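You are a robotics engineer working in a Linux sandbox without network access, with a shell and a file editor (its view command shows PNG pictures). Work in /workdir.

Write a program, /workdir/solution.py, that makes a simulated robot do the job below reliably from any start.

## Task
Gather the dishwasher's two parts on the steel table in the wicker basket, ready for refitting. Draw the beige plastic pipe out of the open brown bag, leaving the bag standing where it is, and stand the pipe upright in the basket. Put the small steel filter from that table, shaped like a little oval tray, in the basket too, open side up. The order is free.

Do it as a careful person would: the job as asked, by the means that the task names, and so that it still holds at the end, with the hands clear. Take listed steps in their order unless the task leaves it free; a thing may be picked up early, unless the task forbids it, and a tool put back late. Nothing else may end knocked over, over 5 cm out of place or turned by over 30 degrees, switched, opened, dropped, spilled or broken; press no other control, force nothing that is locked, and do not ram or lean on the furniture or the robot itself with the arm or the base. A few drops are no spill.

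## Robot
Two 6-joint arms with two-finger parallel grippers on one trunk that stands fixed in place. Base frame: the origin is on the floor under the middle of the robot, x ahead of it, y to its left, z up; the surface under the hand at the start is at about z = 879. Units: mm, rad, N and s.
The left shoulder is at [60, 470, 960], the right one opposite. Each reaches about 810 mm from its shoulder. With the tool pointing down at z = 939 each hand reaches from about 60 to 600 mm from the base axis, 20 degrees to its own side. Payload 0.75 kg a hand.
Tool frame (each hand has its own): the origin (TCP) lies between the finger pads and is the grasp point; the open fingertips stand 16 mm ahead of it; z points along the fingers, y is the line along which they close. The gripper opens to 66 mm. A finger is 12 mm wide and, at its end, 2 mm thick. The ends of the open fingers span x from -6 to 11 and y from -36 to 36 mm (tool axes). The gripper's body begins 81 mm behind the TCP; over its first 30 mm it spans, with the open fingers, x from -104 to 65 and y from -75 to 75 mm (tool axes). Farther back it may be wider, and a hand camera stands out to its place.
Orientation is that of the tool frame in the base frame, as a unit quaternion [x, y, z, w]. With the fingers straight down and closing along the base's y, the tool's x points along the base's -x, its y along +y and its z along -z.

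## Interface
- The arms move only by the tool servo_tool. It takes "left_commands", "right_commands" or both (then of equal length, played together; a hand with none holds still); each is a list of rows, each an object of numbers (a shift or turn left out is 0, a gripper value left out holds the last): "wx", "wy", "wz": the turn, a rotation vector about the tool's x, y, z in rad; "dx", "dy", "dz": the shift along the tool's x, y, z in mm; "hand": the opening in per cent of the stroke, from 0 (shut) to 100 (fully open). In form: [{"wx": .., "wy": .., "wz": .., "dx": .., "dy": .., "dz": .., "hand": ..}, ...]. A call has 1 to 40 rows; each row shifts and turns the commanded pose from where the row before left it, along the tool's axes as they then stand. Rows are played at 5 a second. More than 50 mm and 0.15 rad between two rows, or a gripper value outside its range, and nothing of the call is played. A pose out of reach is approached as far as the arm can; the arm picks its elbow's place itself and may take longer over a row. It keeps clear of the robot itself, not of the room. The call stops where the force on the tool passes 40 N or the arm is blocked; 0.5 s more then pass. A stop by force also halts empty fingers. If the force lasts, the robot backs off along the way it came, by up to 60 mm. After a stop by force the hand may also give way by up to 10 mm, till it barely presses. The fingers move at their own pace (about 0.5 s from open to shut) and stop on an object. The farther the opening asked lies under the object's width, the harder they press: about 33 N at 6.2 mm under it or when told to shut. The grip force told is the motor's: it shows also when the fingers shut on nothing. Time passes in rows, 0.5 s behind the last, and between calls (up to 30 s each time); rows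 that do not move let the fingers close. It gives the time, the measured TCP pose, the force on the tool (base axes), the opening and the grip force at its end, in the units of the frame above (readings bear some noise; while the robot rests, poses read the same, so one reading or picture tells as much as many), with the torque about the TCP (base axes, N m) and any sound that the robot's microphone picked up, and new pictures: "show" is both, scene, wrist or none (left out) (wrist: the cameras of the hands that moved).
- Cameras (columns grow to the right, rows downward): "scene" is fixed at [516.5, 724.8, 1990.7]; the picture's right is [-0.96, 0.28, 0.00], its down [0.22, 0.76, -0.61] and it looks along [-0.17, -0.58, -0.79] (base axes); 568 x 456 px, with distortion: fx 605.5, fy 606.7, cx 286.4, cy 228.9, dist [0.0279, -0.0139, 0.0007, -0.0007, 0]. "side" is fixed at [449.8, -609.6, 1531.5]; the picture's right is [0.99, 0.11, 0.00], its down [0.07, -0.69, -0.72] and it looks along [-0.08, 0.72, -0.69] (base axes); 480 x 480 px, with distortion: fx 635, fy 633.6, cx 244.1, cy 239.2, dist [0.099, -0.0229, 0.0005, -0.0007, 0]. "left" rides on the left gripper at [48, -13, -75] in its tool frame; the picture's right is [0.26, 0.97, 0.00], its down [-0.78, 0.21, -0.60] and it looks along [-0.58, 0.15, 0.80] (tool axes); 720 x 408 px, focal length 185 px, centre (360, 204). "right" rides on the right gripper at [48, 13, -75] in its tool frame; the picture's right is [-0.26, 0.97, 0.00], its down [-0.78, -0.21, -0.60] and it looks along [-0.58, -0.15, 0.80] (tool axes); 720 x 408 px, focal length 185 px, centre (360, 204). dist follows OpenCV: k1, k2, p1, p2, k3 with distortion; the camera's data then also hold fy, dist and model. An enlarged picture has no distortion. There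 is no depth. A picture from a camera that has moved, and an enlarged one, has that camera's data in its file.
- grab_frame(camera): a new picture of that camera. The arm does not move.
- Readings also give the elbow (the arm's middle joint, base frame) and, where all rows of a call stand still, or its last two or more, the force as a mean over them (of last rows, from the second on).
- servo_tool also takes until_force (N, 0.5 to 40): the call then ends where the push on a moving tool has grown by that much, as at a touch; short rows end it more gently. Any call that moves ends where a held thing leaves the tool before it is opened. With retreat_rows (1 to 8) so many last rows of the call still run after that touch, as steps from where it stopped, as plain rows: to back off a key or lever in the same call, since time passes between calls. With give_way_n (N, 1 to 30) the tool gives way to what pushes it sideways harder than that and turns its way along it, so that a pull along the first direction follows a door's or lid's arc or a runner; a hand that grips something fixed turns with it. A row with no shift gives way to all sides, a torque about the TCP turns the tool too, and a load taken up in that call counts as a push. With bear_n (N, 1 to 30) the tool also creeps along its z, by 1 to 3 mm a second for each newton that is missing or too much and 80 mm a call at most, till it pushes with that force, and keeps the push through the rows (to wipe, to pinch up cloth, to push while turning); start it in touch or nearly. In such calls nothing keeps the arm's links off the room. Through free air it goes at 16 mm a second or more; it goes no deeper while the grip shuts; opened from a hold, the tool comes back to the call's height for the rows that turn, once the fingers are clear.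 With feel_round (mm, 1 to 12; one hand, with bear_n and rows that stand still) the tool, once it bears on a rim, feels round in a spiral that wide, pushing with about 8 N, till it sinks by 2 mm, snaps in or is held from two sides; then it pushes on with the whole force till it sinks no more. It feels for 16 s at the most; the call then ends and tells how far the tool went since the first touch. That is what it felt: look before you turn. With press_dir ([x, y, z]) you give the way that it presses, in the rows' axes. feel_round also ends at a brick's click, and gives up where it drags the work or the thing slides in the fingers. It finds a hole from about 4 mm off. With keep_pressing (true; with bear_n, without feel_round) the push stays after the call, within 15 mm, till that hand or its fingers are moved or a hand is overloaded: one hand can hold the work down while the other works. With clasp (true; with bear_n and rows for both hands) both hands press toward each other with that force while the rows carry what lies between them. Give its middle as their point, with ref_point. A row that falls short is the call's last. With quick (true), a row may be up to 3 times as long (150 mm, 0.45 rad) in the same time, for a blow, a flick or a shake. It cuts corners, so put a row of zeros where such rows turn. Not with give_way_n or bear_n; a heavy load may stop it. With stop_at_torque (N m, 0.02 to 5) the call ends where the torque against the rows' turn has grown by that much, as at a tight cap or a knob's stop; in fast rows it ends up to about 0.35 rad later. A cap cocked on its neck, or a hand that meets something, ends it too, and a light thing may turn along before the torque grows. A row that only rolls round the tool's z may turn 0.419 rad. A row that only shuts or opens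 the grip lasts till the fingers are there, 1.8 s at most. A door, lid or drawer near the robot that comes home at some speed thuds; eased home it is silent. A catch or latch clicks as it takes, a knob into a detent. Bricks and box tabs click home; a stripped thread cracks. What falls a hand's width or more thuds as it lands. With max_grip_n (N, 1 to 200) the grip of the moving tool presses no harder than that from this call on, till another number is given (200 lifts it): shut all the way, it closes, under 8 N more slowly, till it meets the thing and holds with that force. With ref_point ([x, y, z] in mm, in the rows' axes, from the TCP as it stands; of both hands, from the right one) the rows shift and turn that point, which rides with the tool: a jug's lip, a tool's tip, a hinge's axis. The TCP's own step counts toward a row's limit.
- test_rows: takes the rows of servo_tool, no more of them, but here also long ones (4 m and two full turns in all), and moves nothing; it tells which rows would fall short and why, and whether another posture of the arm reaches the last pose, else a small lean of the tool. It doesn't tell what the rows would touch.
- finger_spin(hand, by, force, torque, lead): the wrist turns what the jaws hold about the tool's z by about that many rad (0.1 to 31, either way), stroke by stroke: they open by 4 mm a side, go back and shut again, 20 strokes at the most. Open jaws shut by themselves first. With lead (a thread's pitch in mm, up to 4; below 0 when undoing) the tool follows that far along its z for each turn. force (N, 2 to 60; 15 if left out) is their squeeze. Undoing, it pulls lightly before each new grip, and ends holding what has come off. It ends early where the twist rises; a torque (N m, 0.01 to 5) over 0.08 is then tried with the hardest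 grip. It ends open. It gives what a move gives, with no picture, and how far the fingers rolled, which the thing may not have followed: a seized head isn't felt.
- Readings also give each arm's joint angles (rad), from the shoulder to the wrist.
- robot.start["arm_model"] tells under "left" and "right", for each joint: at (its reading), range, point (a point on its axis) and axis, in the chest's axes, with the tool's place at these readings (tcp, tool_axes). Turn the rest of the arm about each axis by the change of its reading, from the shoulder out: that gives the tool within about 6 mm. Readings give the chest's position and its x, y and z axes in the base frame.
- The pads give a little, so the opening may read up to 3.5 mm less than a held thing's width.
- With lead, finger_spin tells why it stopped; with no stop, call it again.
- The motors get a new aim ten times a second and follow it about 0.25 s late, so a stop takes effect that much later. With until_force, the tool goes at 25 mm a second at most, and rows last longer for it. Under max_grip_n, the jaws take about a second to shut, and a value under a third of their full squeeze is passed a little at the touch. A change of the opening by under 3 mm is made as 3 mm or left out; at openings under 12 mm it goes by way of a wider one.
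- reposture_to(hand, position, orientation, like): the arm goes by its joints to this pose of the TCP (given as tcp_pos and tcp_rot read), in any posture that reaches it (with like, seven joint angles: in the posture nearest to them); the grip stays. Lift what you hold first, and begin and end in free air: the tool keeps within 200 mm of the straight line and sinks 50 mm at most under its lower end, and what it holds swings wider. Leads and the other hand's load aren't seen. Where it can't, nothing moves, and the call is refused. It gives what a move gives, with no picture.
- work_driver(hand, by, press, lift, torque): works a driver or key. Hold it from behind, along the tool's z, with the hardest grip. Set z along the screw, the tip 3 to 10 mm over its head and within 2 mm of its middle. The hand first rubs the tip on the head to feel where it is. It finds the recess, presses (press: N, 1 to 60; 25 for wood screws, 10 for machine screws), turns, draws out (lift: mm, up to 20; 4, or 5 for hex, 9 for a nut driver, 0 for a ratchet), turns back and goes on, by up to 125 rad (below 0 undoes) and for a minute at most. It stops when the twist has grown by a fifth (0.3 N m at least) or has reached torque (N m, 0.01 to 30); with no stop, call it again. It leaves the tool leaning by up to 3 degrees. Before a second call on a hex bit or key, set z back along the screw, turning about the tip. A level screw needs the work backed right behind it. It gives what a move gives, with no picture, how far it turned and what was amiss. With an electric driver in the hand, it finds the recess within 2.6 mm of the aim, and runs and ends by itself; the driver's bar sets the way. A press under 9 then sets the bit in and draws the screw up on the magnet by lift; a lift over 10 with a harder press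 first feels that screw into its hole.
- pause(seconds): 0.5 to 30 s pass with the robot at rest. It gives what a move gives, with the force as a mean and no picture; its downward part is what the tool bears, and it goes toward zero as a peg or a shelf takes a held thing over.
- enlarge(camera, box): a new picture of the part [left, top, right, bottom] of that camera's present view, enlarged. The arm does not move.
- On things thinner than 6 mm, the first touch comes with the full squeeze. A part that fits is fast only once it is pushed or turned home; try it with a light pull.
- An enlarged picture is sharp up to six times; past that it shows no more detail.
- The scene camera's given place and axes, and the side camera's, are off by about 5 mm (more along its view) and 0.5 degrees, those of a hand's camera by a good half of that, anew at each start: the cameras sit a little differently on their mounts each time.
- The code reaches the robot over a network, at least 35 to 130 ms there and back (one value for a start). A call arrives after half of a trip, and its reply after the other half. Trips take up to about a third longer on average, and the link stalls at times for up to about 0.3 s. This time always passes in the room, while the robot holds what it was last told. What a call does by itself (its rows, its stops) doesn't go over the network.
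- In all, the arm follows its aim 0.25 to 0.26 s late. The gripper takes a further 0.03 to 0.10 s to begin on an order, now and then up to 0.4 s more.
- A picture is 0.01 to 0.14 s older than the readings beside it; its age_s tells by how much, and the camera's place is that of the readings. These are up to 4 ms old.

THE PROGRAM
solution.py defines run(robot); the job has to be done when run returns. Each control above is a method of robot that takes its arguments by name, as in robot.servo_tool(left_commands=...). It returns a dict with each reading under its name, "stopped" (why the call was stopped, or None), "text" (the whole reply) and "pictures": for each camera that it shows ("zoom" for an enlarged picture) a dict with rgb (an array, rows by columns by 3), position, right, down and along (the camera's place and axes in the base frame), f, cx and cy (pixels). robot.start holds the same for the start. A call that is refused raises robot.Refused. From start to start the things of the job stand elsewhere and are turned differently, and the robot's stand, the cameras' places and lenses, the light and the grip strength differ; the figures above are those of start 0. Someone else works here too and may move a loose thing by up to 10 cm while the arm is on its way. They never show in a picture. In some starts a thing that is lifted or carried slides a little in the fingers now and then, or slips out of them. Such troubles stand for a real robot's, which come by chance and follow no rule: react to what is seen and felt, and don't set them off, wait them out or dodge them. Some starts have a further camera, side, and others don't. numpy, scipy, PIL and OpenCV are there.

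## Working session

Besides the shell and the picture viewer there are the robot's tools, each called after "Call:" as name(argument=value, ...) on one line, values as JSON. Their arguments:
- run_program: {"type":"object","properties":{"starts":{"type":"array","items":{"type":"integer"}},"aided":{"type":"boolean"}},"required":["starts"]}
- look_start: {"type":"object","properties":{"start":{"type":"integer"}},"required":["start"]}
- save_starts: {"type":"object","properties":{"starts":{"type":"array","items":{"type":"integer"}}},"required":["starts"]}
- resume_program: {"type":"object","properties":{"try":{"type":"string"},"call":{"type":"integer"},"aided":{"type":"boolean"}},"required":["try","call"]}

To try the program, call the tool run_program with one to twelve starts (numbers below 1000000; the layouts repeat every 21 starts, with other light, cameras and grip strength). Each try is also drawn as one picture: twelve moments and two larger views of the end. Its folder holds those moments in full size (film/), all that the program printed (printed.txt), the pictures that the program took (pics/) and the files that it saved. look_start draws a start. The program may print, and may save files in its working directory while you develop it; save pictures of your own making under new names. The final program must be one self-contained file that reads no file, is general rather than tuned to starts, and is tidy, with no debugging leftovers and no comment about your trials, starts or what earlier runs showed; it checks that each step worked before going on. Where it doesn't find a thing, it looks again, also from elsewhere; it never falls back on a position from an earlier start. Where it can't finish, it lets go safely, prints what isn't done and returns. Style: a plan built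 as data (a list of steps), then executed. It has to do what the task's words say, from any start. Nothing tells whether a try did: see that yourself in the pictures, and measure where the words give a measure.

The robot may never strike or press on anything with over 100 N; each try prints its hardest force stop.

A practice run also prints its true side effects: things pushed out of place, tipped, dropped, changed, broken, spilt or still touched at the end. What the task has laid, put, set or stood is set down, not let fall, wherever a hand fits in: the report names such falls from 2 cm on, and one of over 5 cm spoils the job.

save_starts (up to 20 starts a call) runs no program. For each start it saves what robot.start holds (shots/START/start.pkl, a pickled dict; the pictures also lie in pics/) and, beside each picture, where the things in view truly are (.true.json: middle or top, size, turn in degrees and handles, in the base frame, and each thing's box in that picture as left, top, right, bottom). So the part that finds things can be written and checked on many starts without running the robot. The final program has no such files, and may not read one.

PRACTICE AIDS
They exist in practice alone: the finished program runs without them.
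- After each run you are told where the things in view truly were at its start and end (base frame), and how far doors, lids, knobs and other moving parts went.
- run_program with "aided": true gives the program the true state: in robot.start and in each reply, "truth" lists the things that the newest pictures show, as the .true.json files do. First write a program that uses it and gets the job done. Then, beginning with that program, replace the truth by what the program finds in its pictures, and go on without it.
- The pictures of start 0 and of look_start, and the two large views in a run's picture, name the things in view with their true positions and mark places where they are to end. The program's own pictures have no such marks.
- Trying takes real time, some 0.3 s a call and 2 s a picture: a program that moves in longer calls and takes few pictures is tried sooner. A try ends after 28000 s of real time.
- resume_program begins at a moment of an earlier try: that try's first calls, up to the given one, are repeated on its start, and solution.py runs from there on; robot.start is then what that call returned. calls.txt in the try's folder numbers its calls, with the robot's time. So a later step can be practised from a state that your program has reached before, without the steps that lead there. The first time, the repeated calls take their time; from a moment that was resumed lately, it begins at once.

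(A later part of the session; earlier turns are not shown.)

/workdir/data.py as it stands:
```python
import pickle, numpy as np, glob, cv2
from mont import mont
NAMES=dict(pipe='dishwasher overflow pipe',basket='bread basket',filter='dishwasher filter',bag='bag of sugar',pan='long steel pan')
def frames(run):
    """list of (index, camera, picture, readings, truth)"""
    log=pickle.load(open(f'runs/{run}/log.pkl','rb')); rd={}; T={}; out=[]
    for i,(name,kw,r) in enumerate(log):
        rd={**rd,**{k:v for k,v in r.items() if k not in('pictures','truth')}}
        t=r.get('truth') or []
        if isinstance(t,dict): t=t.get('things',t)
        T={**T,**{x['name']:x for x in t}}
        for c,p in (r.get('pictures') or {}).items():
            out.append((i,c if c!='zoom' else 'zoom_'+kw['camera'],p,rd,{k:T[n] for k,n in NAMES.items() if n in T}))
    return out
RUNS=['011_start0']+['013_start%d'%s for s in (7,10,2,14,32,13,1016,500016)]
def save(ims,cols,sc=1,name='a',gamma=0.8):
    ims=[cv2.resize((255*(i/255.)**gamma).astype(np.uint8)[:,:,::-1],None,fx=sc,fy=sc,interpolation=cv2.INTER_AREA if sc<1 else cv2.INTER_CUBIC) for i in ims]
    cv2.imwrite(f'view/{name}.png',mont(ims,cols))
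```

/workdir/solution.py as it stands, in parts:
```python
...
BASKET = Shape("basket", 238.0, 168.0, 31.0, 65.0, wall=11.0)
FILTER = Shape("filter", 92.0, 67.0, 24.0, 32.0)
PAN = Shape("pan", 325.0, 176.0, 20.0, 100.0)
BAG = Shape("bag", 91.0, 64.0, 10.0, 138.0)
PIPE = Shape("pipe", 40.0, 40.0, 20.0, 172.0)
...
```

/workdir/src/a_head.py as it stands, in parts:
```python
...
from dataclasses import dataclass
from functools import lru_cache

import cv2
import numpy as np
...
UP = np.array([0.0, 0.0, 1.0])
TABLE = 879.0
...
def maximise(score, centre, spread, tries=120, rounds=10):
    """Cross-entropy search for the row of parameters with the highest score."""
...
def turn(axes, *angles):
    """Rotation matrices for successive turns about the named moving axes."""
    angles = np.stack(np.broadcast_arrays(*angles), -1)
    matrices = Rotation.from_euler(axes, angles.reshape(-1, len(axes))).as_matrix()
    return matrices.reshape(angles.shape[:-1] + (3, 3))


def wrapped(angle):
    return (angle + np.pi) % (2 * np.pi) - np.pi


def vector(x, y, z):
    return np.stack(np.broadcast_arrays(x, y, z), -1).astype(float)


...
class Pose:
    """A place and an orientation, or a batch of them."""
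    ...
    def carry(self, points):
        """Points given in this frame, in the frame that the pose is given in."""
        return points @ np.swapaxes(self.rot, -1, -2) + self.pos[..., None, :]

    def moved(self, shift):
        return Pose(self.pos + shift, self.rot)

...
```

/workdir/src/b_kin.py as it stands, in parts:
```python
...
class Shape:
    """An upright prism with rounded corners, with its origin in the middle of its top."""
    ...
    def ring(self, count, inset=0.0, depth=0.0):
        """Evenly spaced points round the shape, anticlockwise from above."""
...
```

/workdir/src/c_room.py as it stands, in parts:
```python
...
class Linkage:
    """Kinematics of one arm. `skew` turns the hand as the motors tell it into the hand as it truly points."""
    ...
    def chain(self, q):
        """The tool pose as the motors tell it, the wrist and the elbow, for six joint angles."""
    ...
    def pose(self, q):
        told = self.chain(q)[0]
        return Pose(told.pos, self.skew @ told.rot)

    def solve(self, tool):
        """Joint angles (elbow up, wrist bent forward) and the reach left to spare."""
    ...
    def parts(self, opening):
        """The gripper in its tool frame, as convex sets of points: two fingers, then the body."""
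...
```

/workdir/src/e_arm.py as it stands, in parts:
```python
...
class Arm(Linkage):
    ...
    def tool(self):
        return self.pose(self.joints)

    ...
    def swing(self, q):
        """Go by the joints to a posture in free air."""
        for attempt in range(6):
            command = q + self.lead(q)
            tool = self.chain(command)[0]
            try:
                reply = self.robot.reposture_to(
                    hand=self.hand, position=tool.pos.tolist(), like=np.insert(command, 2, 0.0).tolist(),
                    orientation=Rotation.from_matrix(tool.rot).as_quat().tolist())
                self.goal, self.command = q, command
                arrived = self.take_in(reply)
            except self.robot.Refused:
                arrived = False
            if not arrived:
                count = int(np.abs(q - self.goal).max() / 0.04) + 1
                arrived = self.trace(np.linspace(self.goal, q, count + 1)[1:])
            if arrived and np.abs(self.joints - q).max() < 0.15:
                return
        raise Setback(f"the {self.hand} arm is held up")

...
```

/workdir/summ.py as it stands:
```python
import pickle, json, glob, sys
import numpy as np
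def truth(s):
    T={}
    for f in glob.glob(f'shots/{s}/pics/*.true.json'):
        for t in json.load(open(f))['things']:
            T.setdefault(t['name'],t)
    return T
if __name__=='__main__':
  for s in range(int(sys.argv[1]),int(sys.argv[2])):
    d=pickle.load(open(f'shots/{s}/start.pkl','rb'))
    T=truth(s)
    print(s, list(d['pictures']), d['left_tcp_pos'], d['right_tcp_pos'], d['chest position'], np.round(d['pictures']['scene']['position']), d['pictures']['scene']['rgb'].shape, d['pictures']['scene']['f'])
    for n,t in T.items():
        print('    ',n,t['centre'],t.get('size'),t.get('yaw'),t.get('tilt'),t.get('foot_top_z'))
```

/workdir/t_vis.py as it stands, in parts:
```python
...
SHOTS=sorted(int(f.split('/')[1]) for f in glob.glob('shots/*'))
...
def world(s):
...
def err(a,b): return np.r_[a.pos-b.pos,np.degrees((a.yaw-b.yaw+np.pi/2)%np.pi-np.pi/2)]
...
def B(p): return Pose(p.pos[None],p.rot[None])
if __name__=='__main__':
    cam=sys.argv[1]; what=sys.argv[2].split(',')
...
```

```bash
cd /workdir && cat > src/f_vis.py <<'EOF'
# ---------------------------------------------------------------- reading a picture

def grey_balance(picture):
    """Log of red over blue for the grey things that fill most of a picture."""
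    rgb = picture["rgb"].astype(np.float32)
    usable = (rgb.max(2) < 240) & (rgb.min(2) > 25)
    return float(np.median(np.log((rgb[..., 0] + 4) / (rgb[..., 2] + 4))[usable])) if usable.any() else 0.0


class View:
    """One picture, read at points of the room. Hidden points read as NaN."""

    def __init__(self, picture, grey, height_doubt=0.0):
        self.picture, self.height_doubt, self.cache = picture, height_doubt, {}
        left, _, right = np.linalg.svd(np.c_[picture["right"], picture["down"], picture["along"]])
        self.camera = Pose(np.array(picture["position"], float), left @ right)
        red, green, blue = np.moveaxis(picture["rgb"].astype(np.float32), -1, 0)
        warmth, redness = (cv2.GaussianBlur(np.log((red + 4) / (other + 4)), (0, 0), 0.8) - share * grey
                           for other, share in ((blue, 1.0), (green, 0.4)))
        self.hidden = np.zeros(red.shape, np.uint8)
        self.channels = {"light": np.log((red + green + blue) / 3 + 12),
                         "glow": np.log(np.maximum(red - float(np.exp(grey)) * blue, 0) + 25),
                         "warm": np.clip((warmth - 0.2) / 0.3, 0, 1),
                         "tinted": np.clip((np.abs(warmth) - 0.25) / 0.2, 0, 1),
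                         "yellow": np.clip((warmth - 3 * redness - 0.15) / 0.2, 0, 1) * (warmth > 0.6) * (green > 50)}

    def project(self, points):
        """Column and row of each point, counted from the middle of the first pixel."""
        lens = self.picture
        local = ((points - self.camera.pos) @ self.camera.rot).astype(np.float32)
        depth = np.maximum(local[..., 2], 1.0)
        x, y = local[..., 0] / depth, local[..., 1] / depth
        if "dist" in lens:
            square = np.minimum(x * x + y * y, 1.0)
            stretch = 1 + square * (float(lens["dist"][0]) + square * float(lens["dist"][1]))
            x, y = x * stretch, y * stretch
        return (x * float(lens["f"]) + float(lens["cx"] - 0.5),
                y * float(lens.get("fy", lens["f"])) + float(lens["cy"] - 0.5))

    def rays(self, pixels):
        """Directions in which pixels of an undistorted picture look."""
        flat = (pixels + 0.5 - [self.picture["cx"], self.picture["cy"]]) / self.picture["f"]
        return vector(flat[..., 0], flat[..., 1], 1.0) @ self.camera.rot.T

    def scale(self, point):
        """Pixels to the millimetre on a level surface at a point."""
        sight = point - self.camera.pos
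        slant = np.sqrt(max(abs(sight[2]) / np.linalg.norm(sight), 0.3))
        return self.picture["f"] * slant / max(sight @ self.camera.rot[:, 2], 0.6 * np.linalg.norm(sight), 40.0)

    def hide(self, points, margin=3.0):
        """Leave out what lies behind the convex hull of these points."""
        spread = (points[:, None] + margin * np.vstack([np.eye(3), -np.eye(3)])).reshape(-1, 3)
        pixels = np.clip(np.stack(self.project(spread), -1), -2e4, 2e4)
        cv2.fillConvexPoly(self.hidden, cv2.convexHull(pixels.astype(np.int32)), 1)
        self.cache.clear()

    def layer(self, channel, blur, slope):
        """A blurred channel, or its gradient scaled so that every clear edge counts about 1."""
        blur = 1.4 ** max(0, round(np.log(blur) / np.log(1.4)))
        if (channel, blur, slope) not in self.cache:
            layer = cv2.GaussianBlur(self.channels[channel], (0, 0), 0.8 * blur)
            if slope:
                layer = 2.5 * blur * np.dstack(np.gradient(layer)[::-1])
                steep = np.linalg.norm(layer, axis=2)
                layer /= (0.5 * steep + 0.7 * np.sqrt(cv2.GaussianBlur(steep**2, (0, 0), 2.5 * blur)) + 0.05)[..., None]
            layer[self.hidden > 0] = np.nan
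            self.cache[channel, blur, slope] = layer.astype(np.float32)
        return self.cache[channel, blur, slope]

    def read(self, channel, blur, columns, rows, slope=False):
        return cv2.remap(self.layer(channel, blur, slope), columns, rows, cv2.INTER_LINEAR, borderValue=(np.nan,) * 4)

    def patch(self, points, channel, blur):
        return self.read(channel, blur, *self.project(points))

    def edge(self, curve, blur, **channels):
        """How well a curve lies on an edge in the best of the channels.

        A channel's value tells where it is higher: 1 left of the curve, -1 right of it, 0 either side.
        """
        columns, rows = self.project(curve)
        run_x, run_y = np.gradient(columns, axis=-1), np.gradient(rows, axis=-1)
        length, matches = np.hypot(run_x, run_y) + 1e-6, []
        for channel, side in channels.items():
            slope_x, slope_y = np.moveaxis(self.read(channel, blur, columns, rows, slope=True), -1, 0)
            across, along = slope_x * run_y - slope_y * run_x, np.abs(slope_x * run_x + slope_y * run_y)
            matches.append(np.maximum((side * across if side else np.abs(across)) - 0.7 * along, -0.3 * length))
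        return np.max(matches, axis=0) / length


def room_skew(view, degrees):
    """Turn of up to so many degrees that brings the room's straight edges onto the base axes; None if unclear."""
    grey = cv2.cvtColor(view.picture["rgb"], cv2.COLOR_RGB2GRAY)
    found = cv2.createLineSegmentDetector(cv2.LSD_REFINE_STD, 0.8, 0.7, 1.0).detect(
        (255 * (grey / 255) ** 0.6).astype(np.uint8))[0]
    ends = np.zeros((0, 2, 2)) if found is None else found.reshape(-1, 2, 2)
    lengths = np.linalg.norm(ends[:, 1] - ends[:, 0], axis=1)
    column, row = np.clip(ends.mean(1).astype(int), 0, np.array(grey.shape[::-1]) - 1).T
    usable = (lengths > 14) & (view.hidden[row, column] == 0)
    if usable.sum() < 15:
        return None
    rays = view.rays(ends[usable])
    normals, weights = unit(np.cross(rays[:, 0], rays[:, 1])), np.minimum(lengths[usable], 120)
    trials = Rotation.from_rotvec(np.radians(np.indices([2 * degrees + 1] * 3).reshape(3, -1).T - degrees)).as_matrix()
    skew = trials[(np.exp(-(np.abs(trials @ normals.T).min(1) / 0.014) ** 2) @ weights).argmax()]
    for tolerance in (0.015, 0.012, 0.008, 0.008, 0.006, 0.006):
        turned = normals @ skew.T
        nearest = np.eye(3)[np.abs(turned).argmin(1)]
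        errors, slopes = (turned * nearest).sum(1), np.cross(turned, nearest)
        trust = weights * np.exp(-(errors / tolerance) ** 2 / 2)
        firmness = slopes.T @ (slopes * trust[:, None]) + 10 * np.eye(3)
        skew = Rotation.from_rotvec(np.linalg.solve(firmness, -slopes.T @ (trust * errors))).as_matrix() @ skew
    return skew if trust.sum() > 0.28 * weights.sum() and np.linalg.eigvalsh(firmness)[0] > 70 else None


# ---------------------------------------------------------------- what the things look like
# A look lists weighted cues for a batch of poses. A perfect match of all of them adds up to about 1.

def weighted(weight, cues):
    return [(weight * share, cue) for share, cue in cues]


def tray_look(mouth, flange, count):
    """The look of a steel tray: a light flange round walls that are mostly darker, all of it grey."""
    lines = mouth.ring(count, depth=1.0), flange.ring(count, depth=1.0), mouth.ring(10, 6.0)

    def look(view, pose, blur):
        inner, outer, inside = map(pose.carry, lines)
        return [(0.3, view.edge(inner, blur, light=-1)), (0.3, view.edge(inner, blur, light=0)),
                (0.4, view.edge(outer, blur, light=0, glow=-1)), (-0.6, view.patch(inside, "tinted", blur))]
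    return look


filter_look = tray_look(Shape(89.0, 64.0, 24.0), Shape(101.0, 76.0, 21.0), 32)
pan_look = tray_look(Shape(298.5, 149.5, 24.0), Shape(326.0, 177.0, 20.0), 48)
BASKET_LINES = BASKET.ring(48, -0.7, 2.5), BASKET.ring(48, 7.5, 2.5), BASKET.ring(24, 4.0), BASKET.ring(10, 30.0, 55.0)
BAG_SIDES = np.vstack([BAG.ring(14, 1.0, depth) for depth in (25.0, 50.0, 75.0)])
BAG_NORMALS = np.tile(unit(BAG.ring(14, 1.0) - BAG.ring(14, 3.0)), (3, 1))
BAG_PRINT = vector(*np.meshgrid([-24, -8, 8, 24], [-1, 1], [-50, -62, -74])).reshape(-1, 3) * [1, BAG.width / 2, 1]
BAG_MOUTH = BAG.ring(10, 14.0)


def basket_look(view, pose, blur):
    """A glowing band of a rim round a warm floor."""
    outer, inner, rim, floor = map(pose.carry, BASKET_LINES)
    return [(0.55, view.edge(outer, blur, glow=1)), (0.25, view.edge(inner, blur, glow=-1, light=-1)),
            (0.15, view.patch(rim, "warm", blur)), (0.1, view.patch(floor, "warm", blur))]


def arc(view, pose, radius, depth, angles):
    """Points on a circle round the pipe's axis; angles count from the side that faces the camera."""
    axis = pose.rot[:, None, :, 2]
    right = unit(np.cross(axis, view.camera.pos - pose.pos[:, None]))
    angles = np.asarray(angles)[..., None]
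    return (pose.pos[:, None] - np.asarray(depth)[..., None] * axis
            + radius * (np.cos(angles) * np.cross(right, axis) + np.sin(angles) * right))


def flanks(view, pose, radius, depths):
    """The two lines that bound a round part of the pipe as the camera sees it."""
    away = np.linalg.norm(np.cross(pose.rot[:, :, 2], view.camera.pos - pose.pos), axis=-1, keepdims=True)
    angle = np.arccos(radius / np.maximum(away, 1.05 * radius))
    return arc(view, pose, radius, depths[::-1], angle), arc(view, pose, radius, depths, -angle)


def cap_look(view, pose, blur):
    """The pipe's cap: a light disc over a shaded side."""
    return [(0.4, view.edge(arc(view, pose, 20, 0, np.linspace(-1.3, 1.3, 10)), blur, light=1)),
            (0.4, view.edge(arc(view, pose, 20, 0, np.linspace(1.6, 4.7, 10)), blur, light=0)),
            *((0.1, view.edge(line, blur, light=0)) for line in flanks(view, pose, 20, np.linspace(3, 18, 4))),
            (-0.5, view.patch(arc(view, pose, 10, 0, np.arange(6.0)), "tinted", blur))]


def pipe_look(view, pose, blur):
    """The whole pipe: cap, shaft and the black ring near its foot."""
    return (weighted(0.4, cap_look(view, pose, blur))
            + [(0.22, view.edge(line, blur, light=0, glow=-1)) for line in flanks(view, pose, 17, np.linspace(30, 155, 14))]
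            + [(0.16, view.edge(arc(view, pose, 19.5, 161, np.linspace(-1.3, 1.3, 10)), blur, light=1))])


def bag_look(view, pose, blur):
    """Brown sides with yellow print under a pale mouth, from which the cap may stand out."""
    sides, back = pose.carry(BAG_SIDES), np.swapaxes(pose.rot, -1, -2)
    facing = np.maximum((BAG_NORMALS @ back * unit(view.camera.pos - sides)).sum(-1), 0)
    across = (sides[:, :14] * np.cross(UP, view.camera.pos - pose.pos)[:, None]).sum(-1)
    right, left = (np.take_along_axis(sides, index[:, None, None], 1) for index in (across.argmax(1), across.argmin(1)))
    rise = UP * np.linspace(-100, 10, 8)[:, None]
    text = pose.carry(BAG_PRINT)
    readable = ((BAG_PRINT * [0, 1, 0]) @ back * (view.camera.pos - text)).sum(-1) > 0
    return [(0.25, view.patch(sides, "warm", blur) * facing / (facing.mean(-1, keepdims=True) + 0.01)),
            (0.15, view.edge(right + rise, blur, warm=1)), (0.15, view.edge(left + rise[::-1], blur, warm=1)),
            (0.2, 2 * readable * np.minimum(3 * view.patch(text, "yellow", max(blur, 5 * view.scale(pose.pos.mean(0)))), 1)),
            (-0.3, view.patch(pose.carry(BAG_MOUTH), "warm", blur)),
            *weighted(0.25, cap_look(view, pose.moved(PIPE_OVER_BAG * UP), blur))]


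# ---------------------------------------------------------------- finding things

@dataclass
class Sighting:
    """A pose, its score, and the share of the thing that is in view there."""
    pose: Pose
    score: float
    share: float

    @property
    def match(self):
        """The score of what is in view."""
        return self.score / max(self.share, 0.15)

    @property
    def trust(self):
        """The score, with some allowance for what is hidden."""
        return self.score / np.sqrt(max(self.share, 0.15))


def rate(view, look, poses, blur):
    return sum(weight * np.nan_to_num(cue).mean(-1) for weight, cue in look(view, poses, blur))


def nudged(pose, rows):
    """The pose shifted and turned about its origin by rows of x, y, z and a rotation vector."""
    return Pose(pose.pos + rows[..., :3], Rotation.from_rotvec(rows[..., 3:]).as_matrix() @ pose.rot)


def fit(view, look, guess, spread, blurs, tries=120, rounds=6):
    """The best match within about `spread` of a guess, sharpening through blurs given in mm."""
    spread, row = np.array(spread, float), np.zeros(6)
    for stage, blur in enumerate(np.array(blurs) * view.scale(guess.pos)):
        def score(rows):
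            return rate(view, look, nudged(guess, rows), blur) - 0.004 * np.square(rows / (spread + 1e-6)).sum(-1)
        row = maximise(score, row, spread * 0.55**stage, tries, rounds)[0]
    cues = look(view, nudged(guess, row[None]), blur)
    return Sighting(nudged(guess, row), sum(weight * np.nan_to_num(cue).mean() for weight, cue in cues),
                    np.average([np.isfinite(cue).mean() for _, cue in cues], weights=[max(cue[0], 0) for cue in cues]))


def search(view, look, xs, ys, z, step, rotations, turn_spread, allowed=None, keep=5):
    """The best match over a grid of places and orientations."""
    spots = vector(*np.mgrid[xs[0]:xs[1] + 1:step, ys[0]:ys[1] + 1:step].reshape(2, -1), z)
    spots = spots[allowed(spots)] if allowed and allowed(spots).any() else spots
    blur = 0.55 * step * view.scale(spots.mean(0))
    scores = np.array([rate(view, look, Pose(spots, rot[None]), blur) for rot in rotations])
    best, found = scores.max(0), []
    for _ in range(keep):
        index = best.argmax()
        found.append(fit(view, look, Pose(spots[index], rotations[scores[:, index].argmax()]),
                         [0.7 * step, 0.7 * step, view.height_doubt, 0, 0, turn_spread],
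                         [0.4 * step, 0.15 * step], 60, 5))
        best[np.linalg.norm(spots - spots[index], axis=1) < 3 * step] = -np.inf
    return max(found, key=lambda seen: seen.trust)


@dataclass(frozen=True)
class Thing:
    """How to find a thing: the grid to search on, and the trust from which a sighting is sure."""
    name: str
    shape: Shape
    look: Callable
    step: float
    yaws: int
    sure: float

    def find(self, view, allowed=None):
        """Search the whole table."""
        return search(view, self.look, WORK_X, WORK_Y, TABLE + self.shape.height, self.step,
                      turn("Z", np.arange(self.yaws) * np.pi / self.yaws), 2.0 / self.yaws, allowed)

    def near(self, view, guess, reach):
        """Search round a guess, keeping its orientation."""
        (x, y, z), step = guess.pos, self.step / 1.5
        reach = step * np.ceil(reach / step)
        rough = search(view, self.look, (x - reach, x + reach), (y - reach, y + reach), z, step,
                       guess.rot[None], 0.5 / self.yaws, keep=3)
        return self.track(view, rough.pose, 3.0)

    def track(self, view, guess, slack=5.0, tilt=0.0):
        """Refine a guess that is good to about `slack` mm."""
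        return fit(view, self.look, guess, [slack, slack, min(view.height_doubt, slack), tilt, tilt,
                                            slack / self.shape.length], [0.8 * slack, 0.4 * slack, 0.7])


THE_BASKET = Thing("basket", BASKET, basket_look, 12.0, 18, 0.6)
THE_BAG = Thing("bag", BAG, bag_look, 8.0, 6, 0.5)
THE_FILTER = Thing("filter", FILTER, filter_look, 6.0, 10, 0.62)
THE_PAN = Thing("pan", PAN, pan_look, 12.0, 18, 0.42)
THE_CAP = Thing("pipe", PIPE, cap_look, 5.0, 1, 0.62)
THE_PIPE = Thing("pipe", PIPE, pipe_look, 5.0, 1, 0.45)


EOF
python3 - <<'EOF'
s=open('src/a_head.py').read()
s=s.replace("from functools import lru_cache\n","from functools import lru_cache\nfrom typing import Callable\n")
s=s.replace('''def wrapped(angle):''','''def unit(vectors):
    return vectors / (np.linalg.norm(vectors, axis=-1, keepdims=True) + 1e-9)


def wrapped(angle):''')
open('src/a_head.py','w').write(s)
s=open('t_vis.py').read()
a=s.index("if __name__")
s=s[:a]+'''TH=dict(basket=THE_BASKET,bag=THE_BAG,filter=THE_FILTER,pan=THE_PAN)
def armhide(v,rd):
    for h in ('left','right'):
        A=Linkage(h); tool,wrist,elbow=A.chain(np.delete(rd[h+'_joint angles'],2))
        v.hide(tool.carry(np.vstack(A.parts(66.)))); v.hide(np.array([wrist,elbow]),40); v.hide(np.array([A.shoulder,elbow]),45)
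if __name__=='__main__':
    cam=sys.argv[1]; what=sys.argv[2].split(',')
    for s in SHOTS[int(sys.argv[3]):int(sys.argv[4])]:
        d=pickle.load(open(f'shots/{s}/start.pkl','rb')); p=d['pictures'][cam]; v=View(p,grey_balance(p)); W=world(s); out='%6d'%s; armhide(v,d)
        for n,th in TH.items():
            if n not in what or n not in W: continue
            t=time.time(); ok=(lambda P:BASKET.across(W['basket'],P)>10) if n=='bag' else (lambda P:P[:,0]>0)
            r=th.find(v,ok); b=th.find(v,lambda P:ok(P)&(np.linalg.norm(P-W[n].pos,axis=1)>th.shape.width*.9)); e=np.linalg.norm(r.pose.pos-W[n].pos)
            out+=' | %s %s good %.2f bad %.2f share %.2f %s %.1fs'%(n,'ok ' if e<40 else 'XXX',r.trust,b.trust,th.track(v,W[n]).share,err(r.pose,W[n])[[0,1,3]].round().astype(int),time.time()-t)
        print(out,flush=True)
'''
open('t_vis.py','w').write(s)
EOF
cat > t_sum.py <<'EOF'
import re,numpy as np
for cam in ('scene','side'):
    L=open(f'/tmp/{cam}.txt').read().splitlines()
    for n in ('basket','bag','filter','pan'):
        R=[(int(l.split()[0]),)+m.groups() for l in L for m in [re.search(n+r' (\S+)\s+good (\S+) bad (\S+) share (\S+)',l)] if m]
        if not R: continue
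        g=np.array([float(r[2]) for r in R if r[1]=='ok']); b=np.array([float(r[3]) for r in R])
        print(cam,n,'n',len(R),'good pct',np.percentile(g,[0,5,25,50,90]).round(2),'bad',np.percentile(b,[50,90,100]).round(2),'fail',[(r[0],r[2],r[4]) for r in R if r[1]!='ok'][:14],sum(r[1]!='ok' for r in R))
EOF
export OMP_NUM_THREADS=1 OPENBLAS_NUM_THREADS=1; (python3 t_vis.py scene basket,bag,filter,pan 0 80 > /tmp/scene.txt & python3 t_vis.py side basket,bag,filter,pan 0 80 > /tmp/side.txt; wait); python3 t_sum.py
```

```text
scene basket n 80 good pct [0.48 0.61 0.72 0.8  0.88] bad [0.25 0.3  0.35] fail [] 0
scene bag n 80 good pct [0.3  0.43 0.69 0.73 0.78] bad [0.29 0.59 0.8 ] fail [(26, '0.21', '0.00'), (500002, '0.22', '0.19')] 2
scene filter n 80 good pct [0.52 0.64 0.74 0.77 0.82] bad [0.36 0.42 0.56] fail [(1013, '0.32', '0.58'), (500015, '0.39', '0.45')] 2
scene pan n 76 good pct [0.39 0.42 0.5  0.55 0.7 ] bad [0.27 0.33 0.39] fail [(1, '0.30', '0.55'), (3, '0.16', '0.26'), (4, '0.19', '0.30'), (8, '0.36', '0.52'), (9, '0.20', '0.54'), (10, '0.24', '0.36'), (12, '0.24', '0.46'), (14, '0.39', '0.54'), (15, '0.24', '0.36'), (17, '0.23', '0.23'), (19, '0.24', '0.19'), (24, '0.21', '0.12'), (25, '0.28', '0.32'), (28, '0.24', '0.32')] 46
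side basket n 80 good pct [0.41 0.47 0.65 0.73 0.87] bad [0.24 0.3  0.34] fail [(1008, '0.44', '0.47')] 1
side bag n 80 good pct [0.33 0.37 0.65 0.72 0.77] bad [0.3  0.58 0.71] fail [(1, '0.29', '0.11'), (10, '0.21', '0.00'), (29, '0.29', '0.00'), (1003, '0.26', '0.05'), (1004, '0.40', '0.27'), (1019, '0.23', '0.19')] 6
side filter n 80 good pct [0.35 0.51 0.66 0.73 0.79] bad [0.38 0.46 0.51] fail [(22, '0.40', '0.16'), (31, '0.44', '0.34'), (33, '0.36', '0.54'), (38, '0.33', '0.44'), (1009, '0.29', '0.08'), (1012, '0.40', '1.00'), (500011, '0.22', '0.00')] 7
side pan n 76 good pct [0.46 0.48 0.58 0.62 0.74] bad [0.27 0.36 0.47] fail [(0, '0.25', '1.00'), (4, '0.36', '1.00'), (5, '0.29', '0.38'), (9, '0.29', '0.67'), (12, '0.21', '0.03'), (15, '0.27', '1.00'), (19, '0.30', '1.00'), (22, '0.34', '0.36'), (25, '0.20', '0.94'), (26, '0.25', '0.38'), (30, '0.30', '0.69'), (33, '0.29', '0.68'), (36, '0.28', '0.33'), (39, '0.25', '0.19')] 27
```

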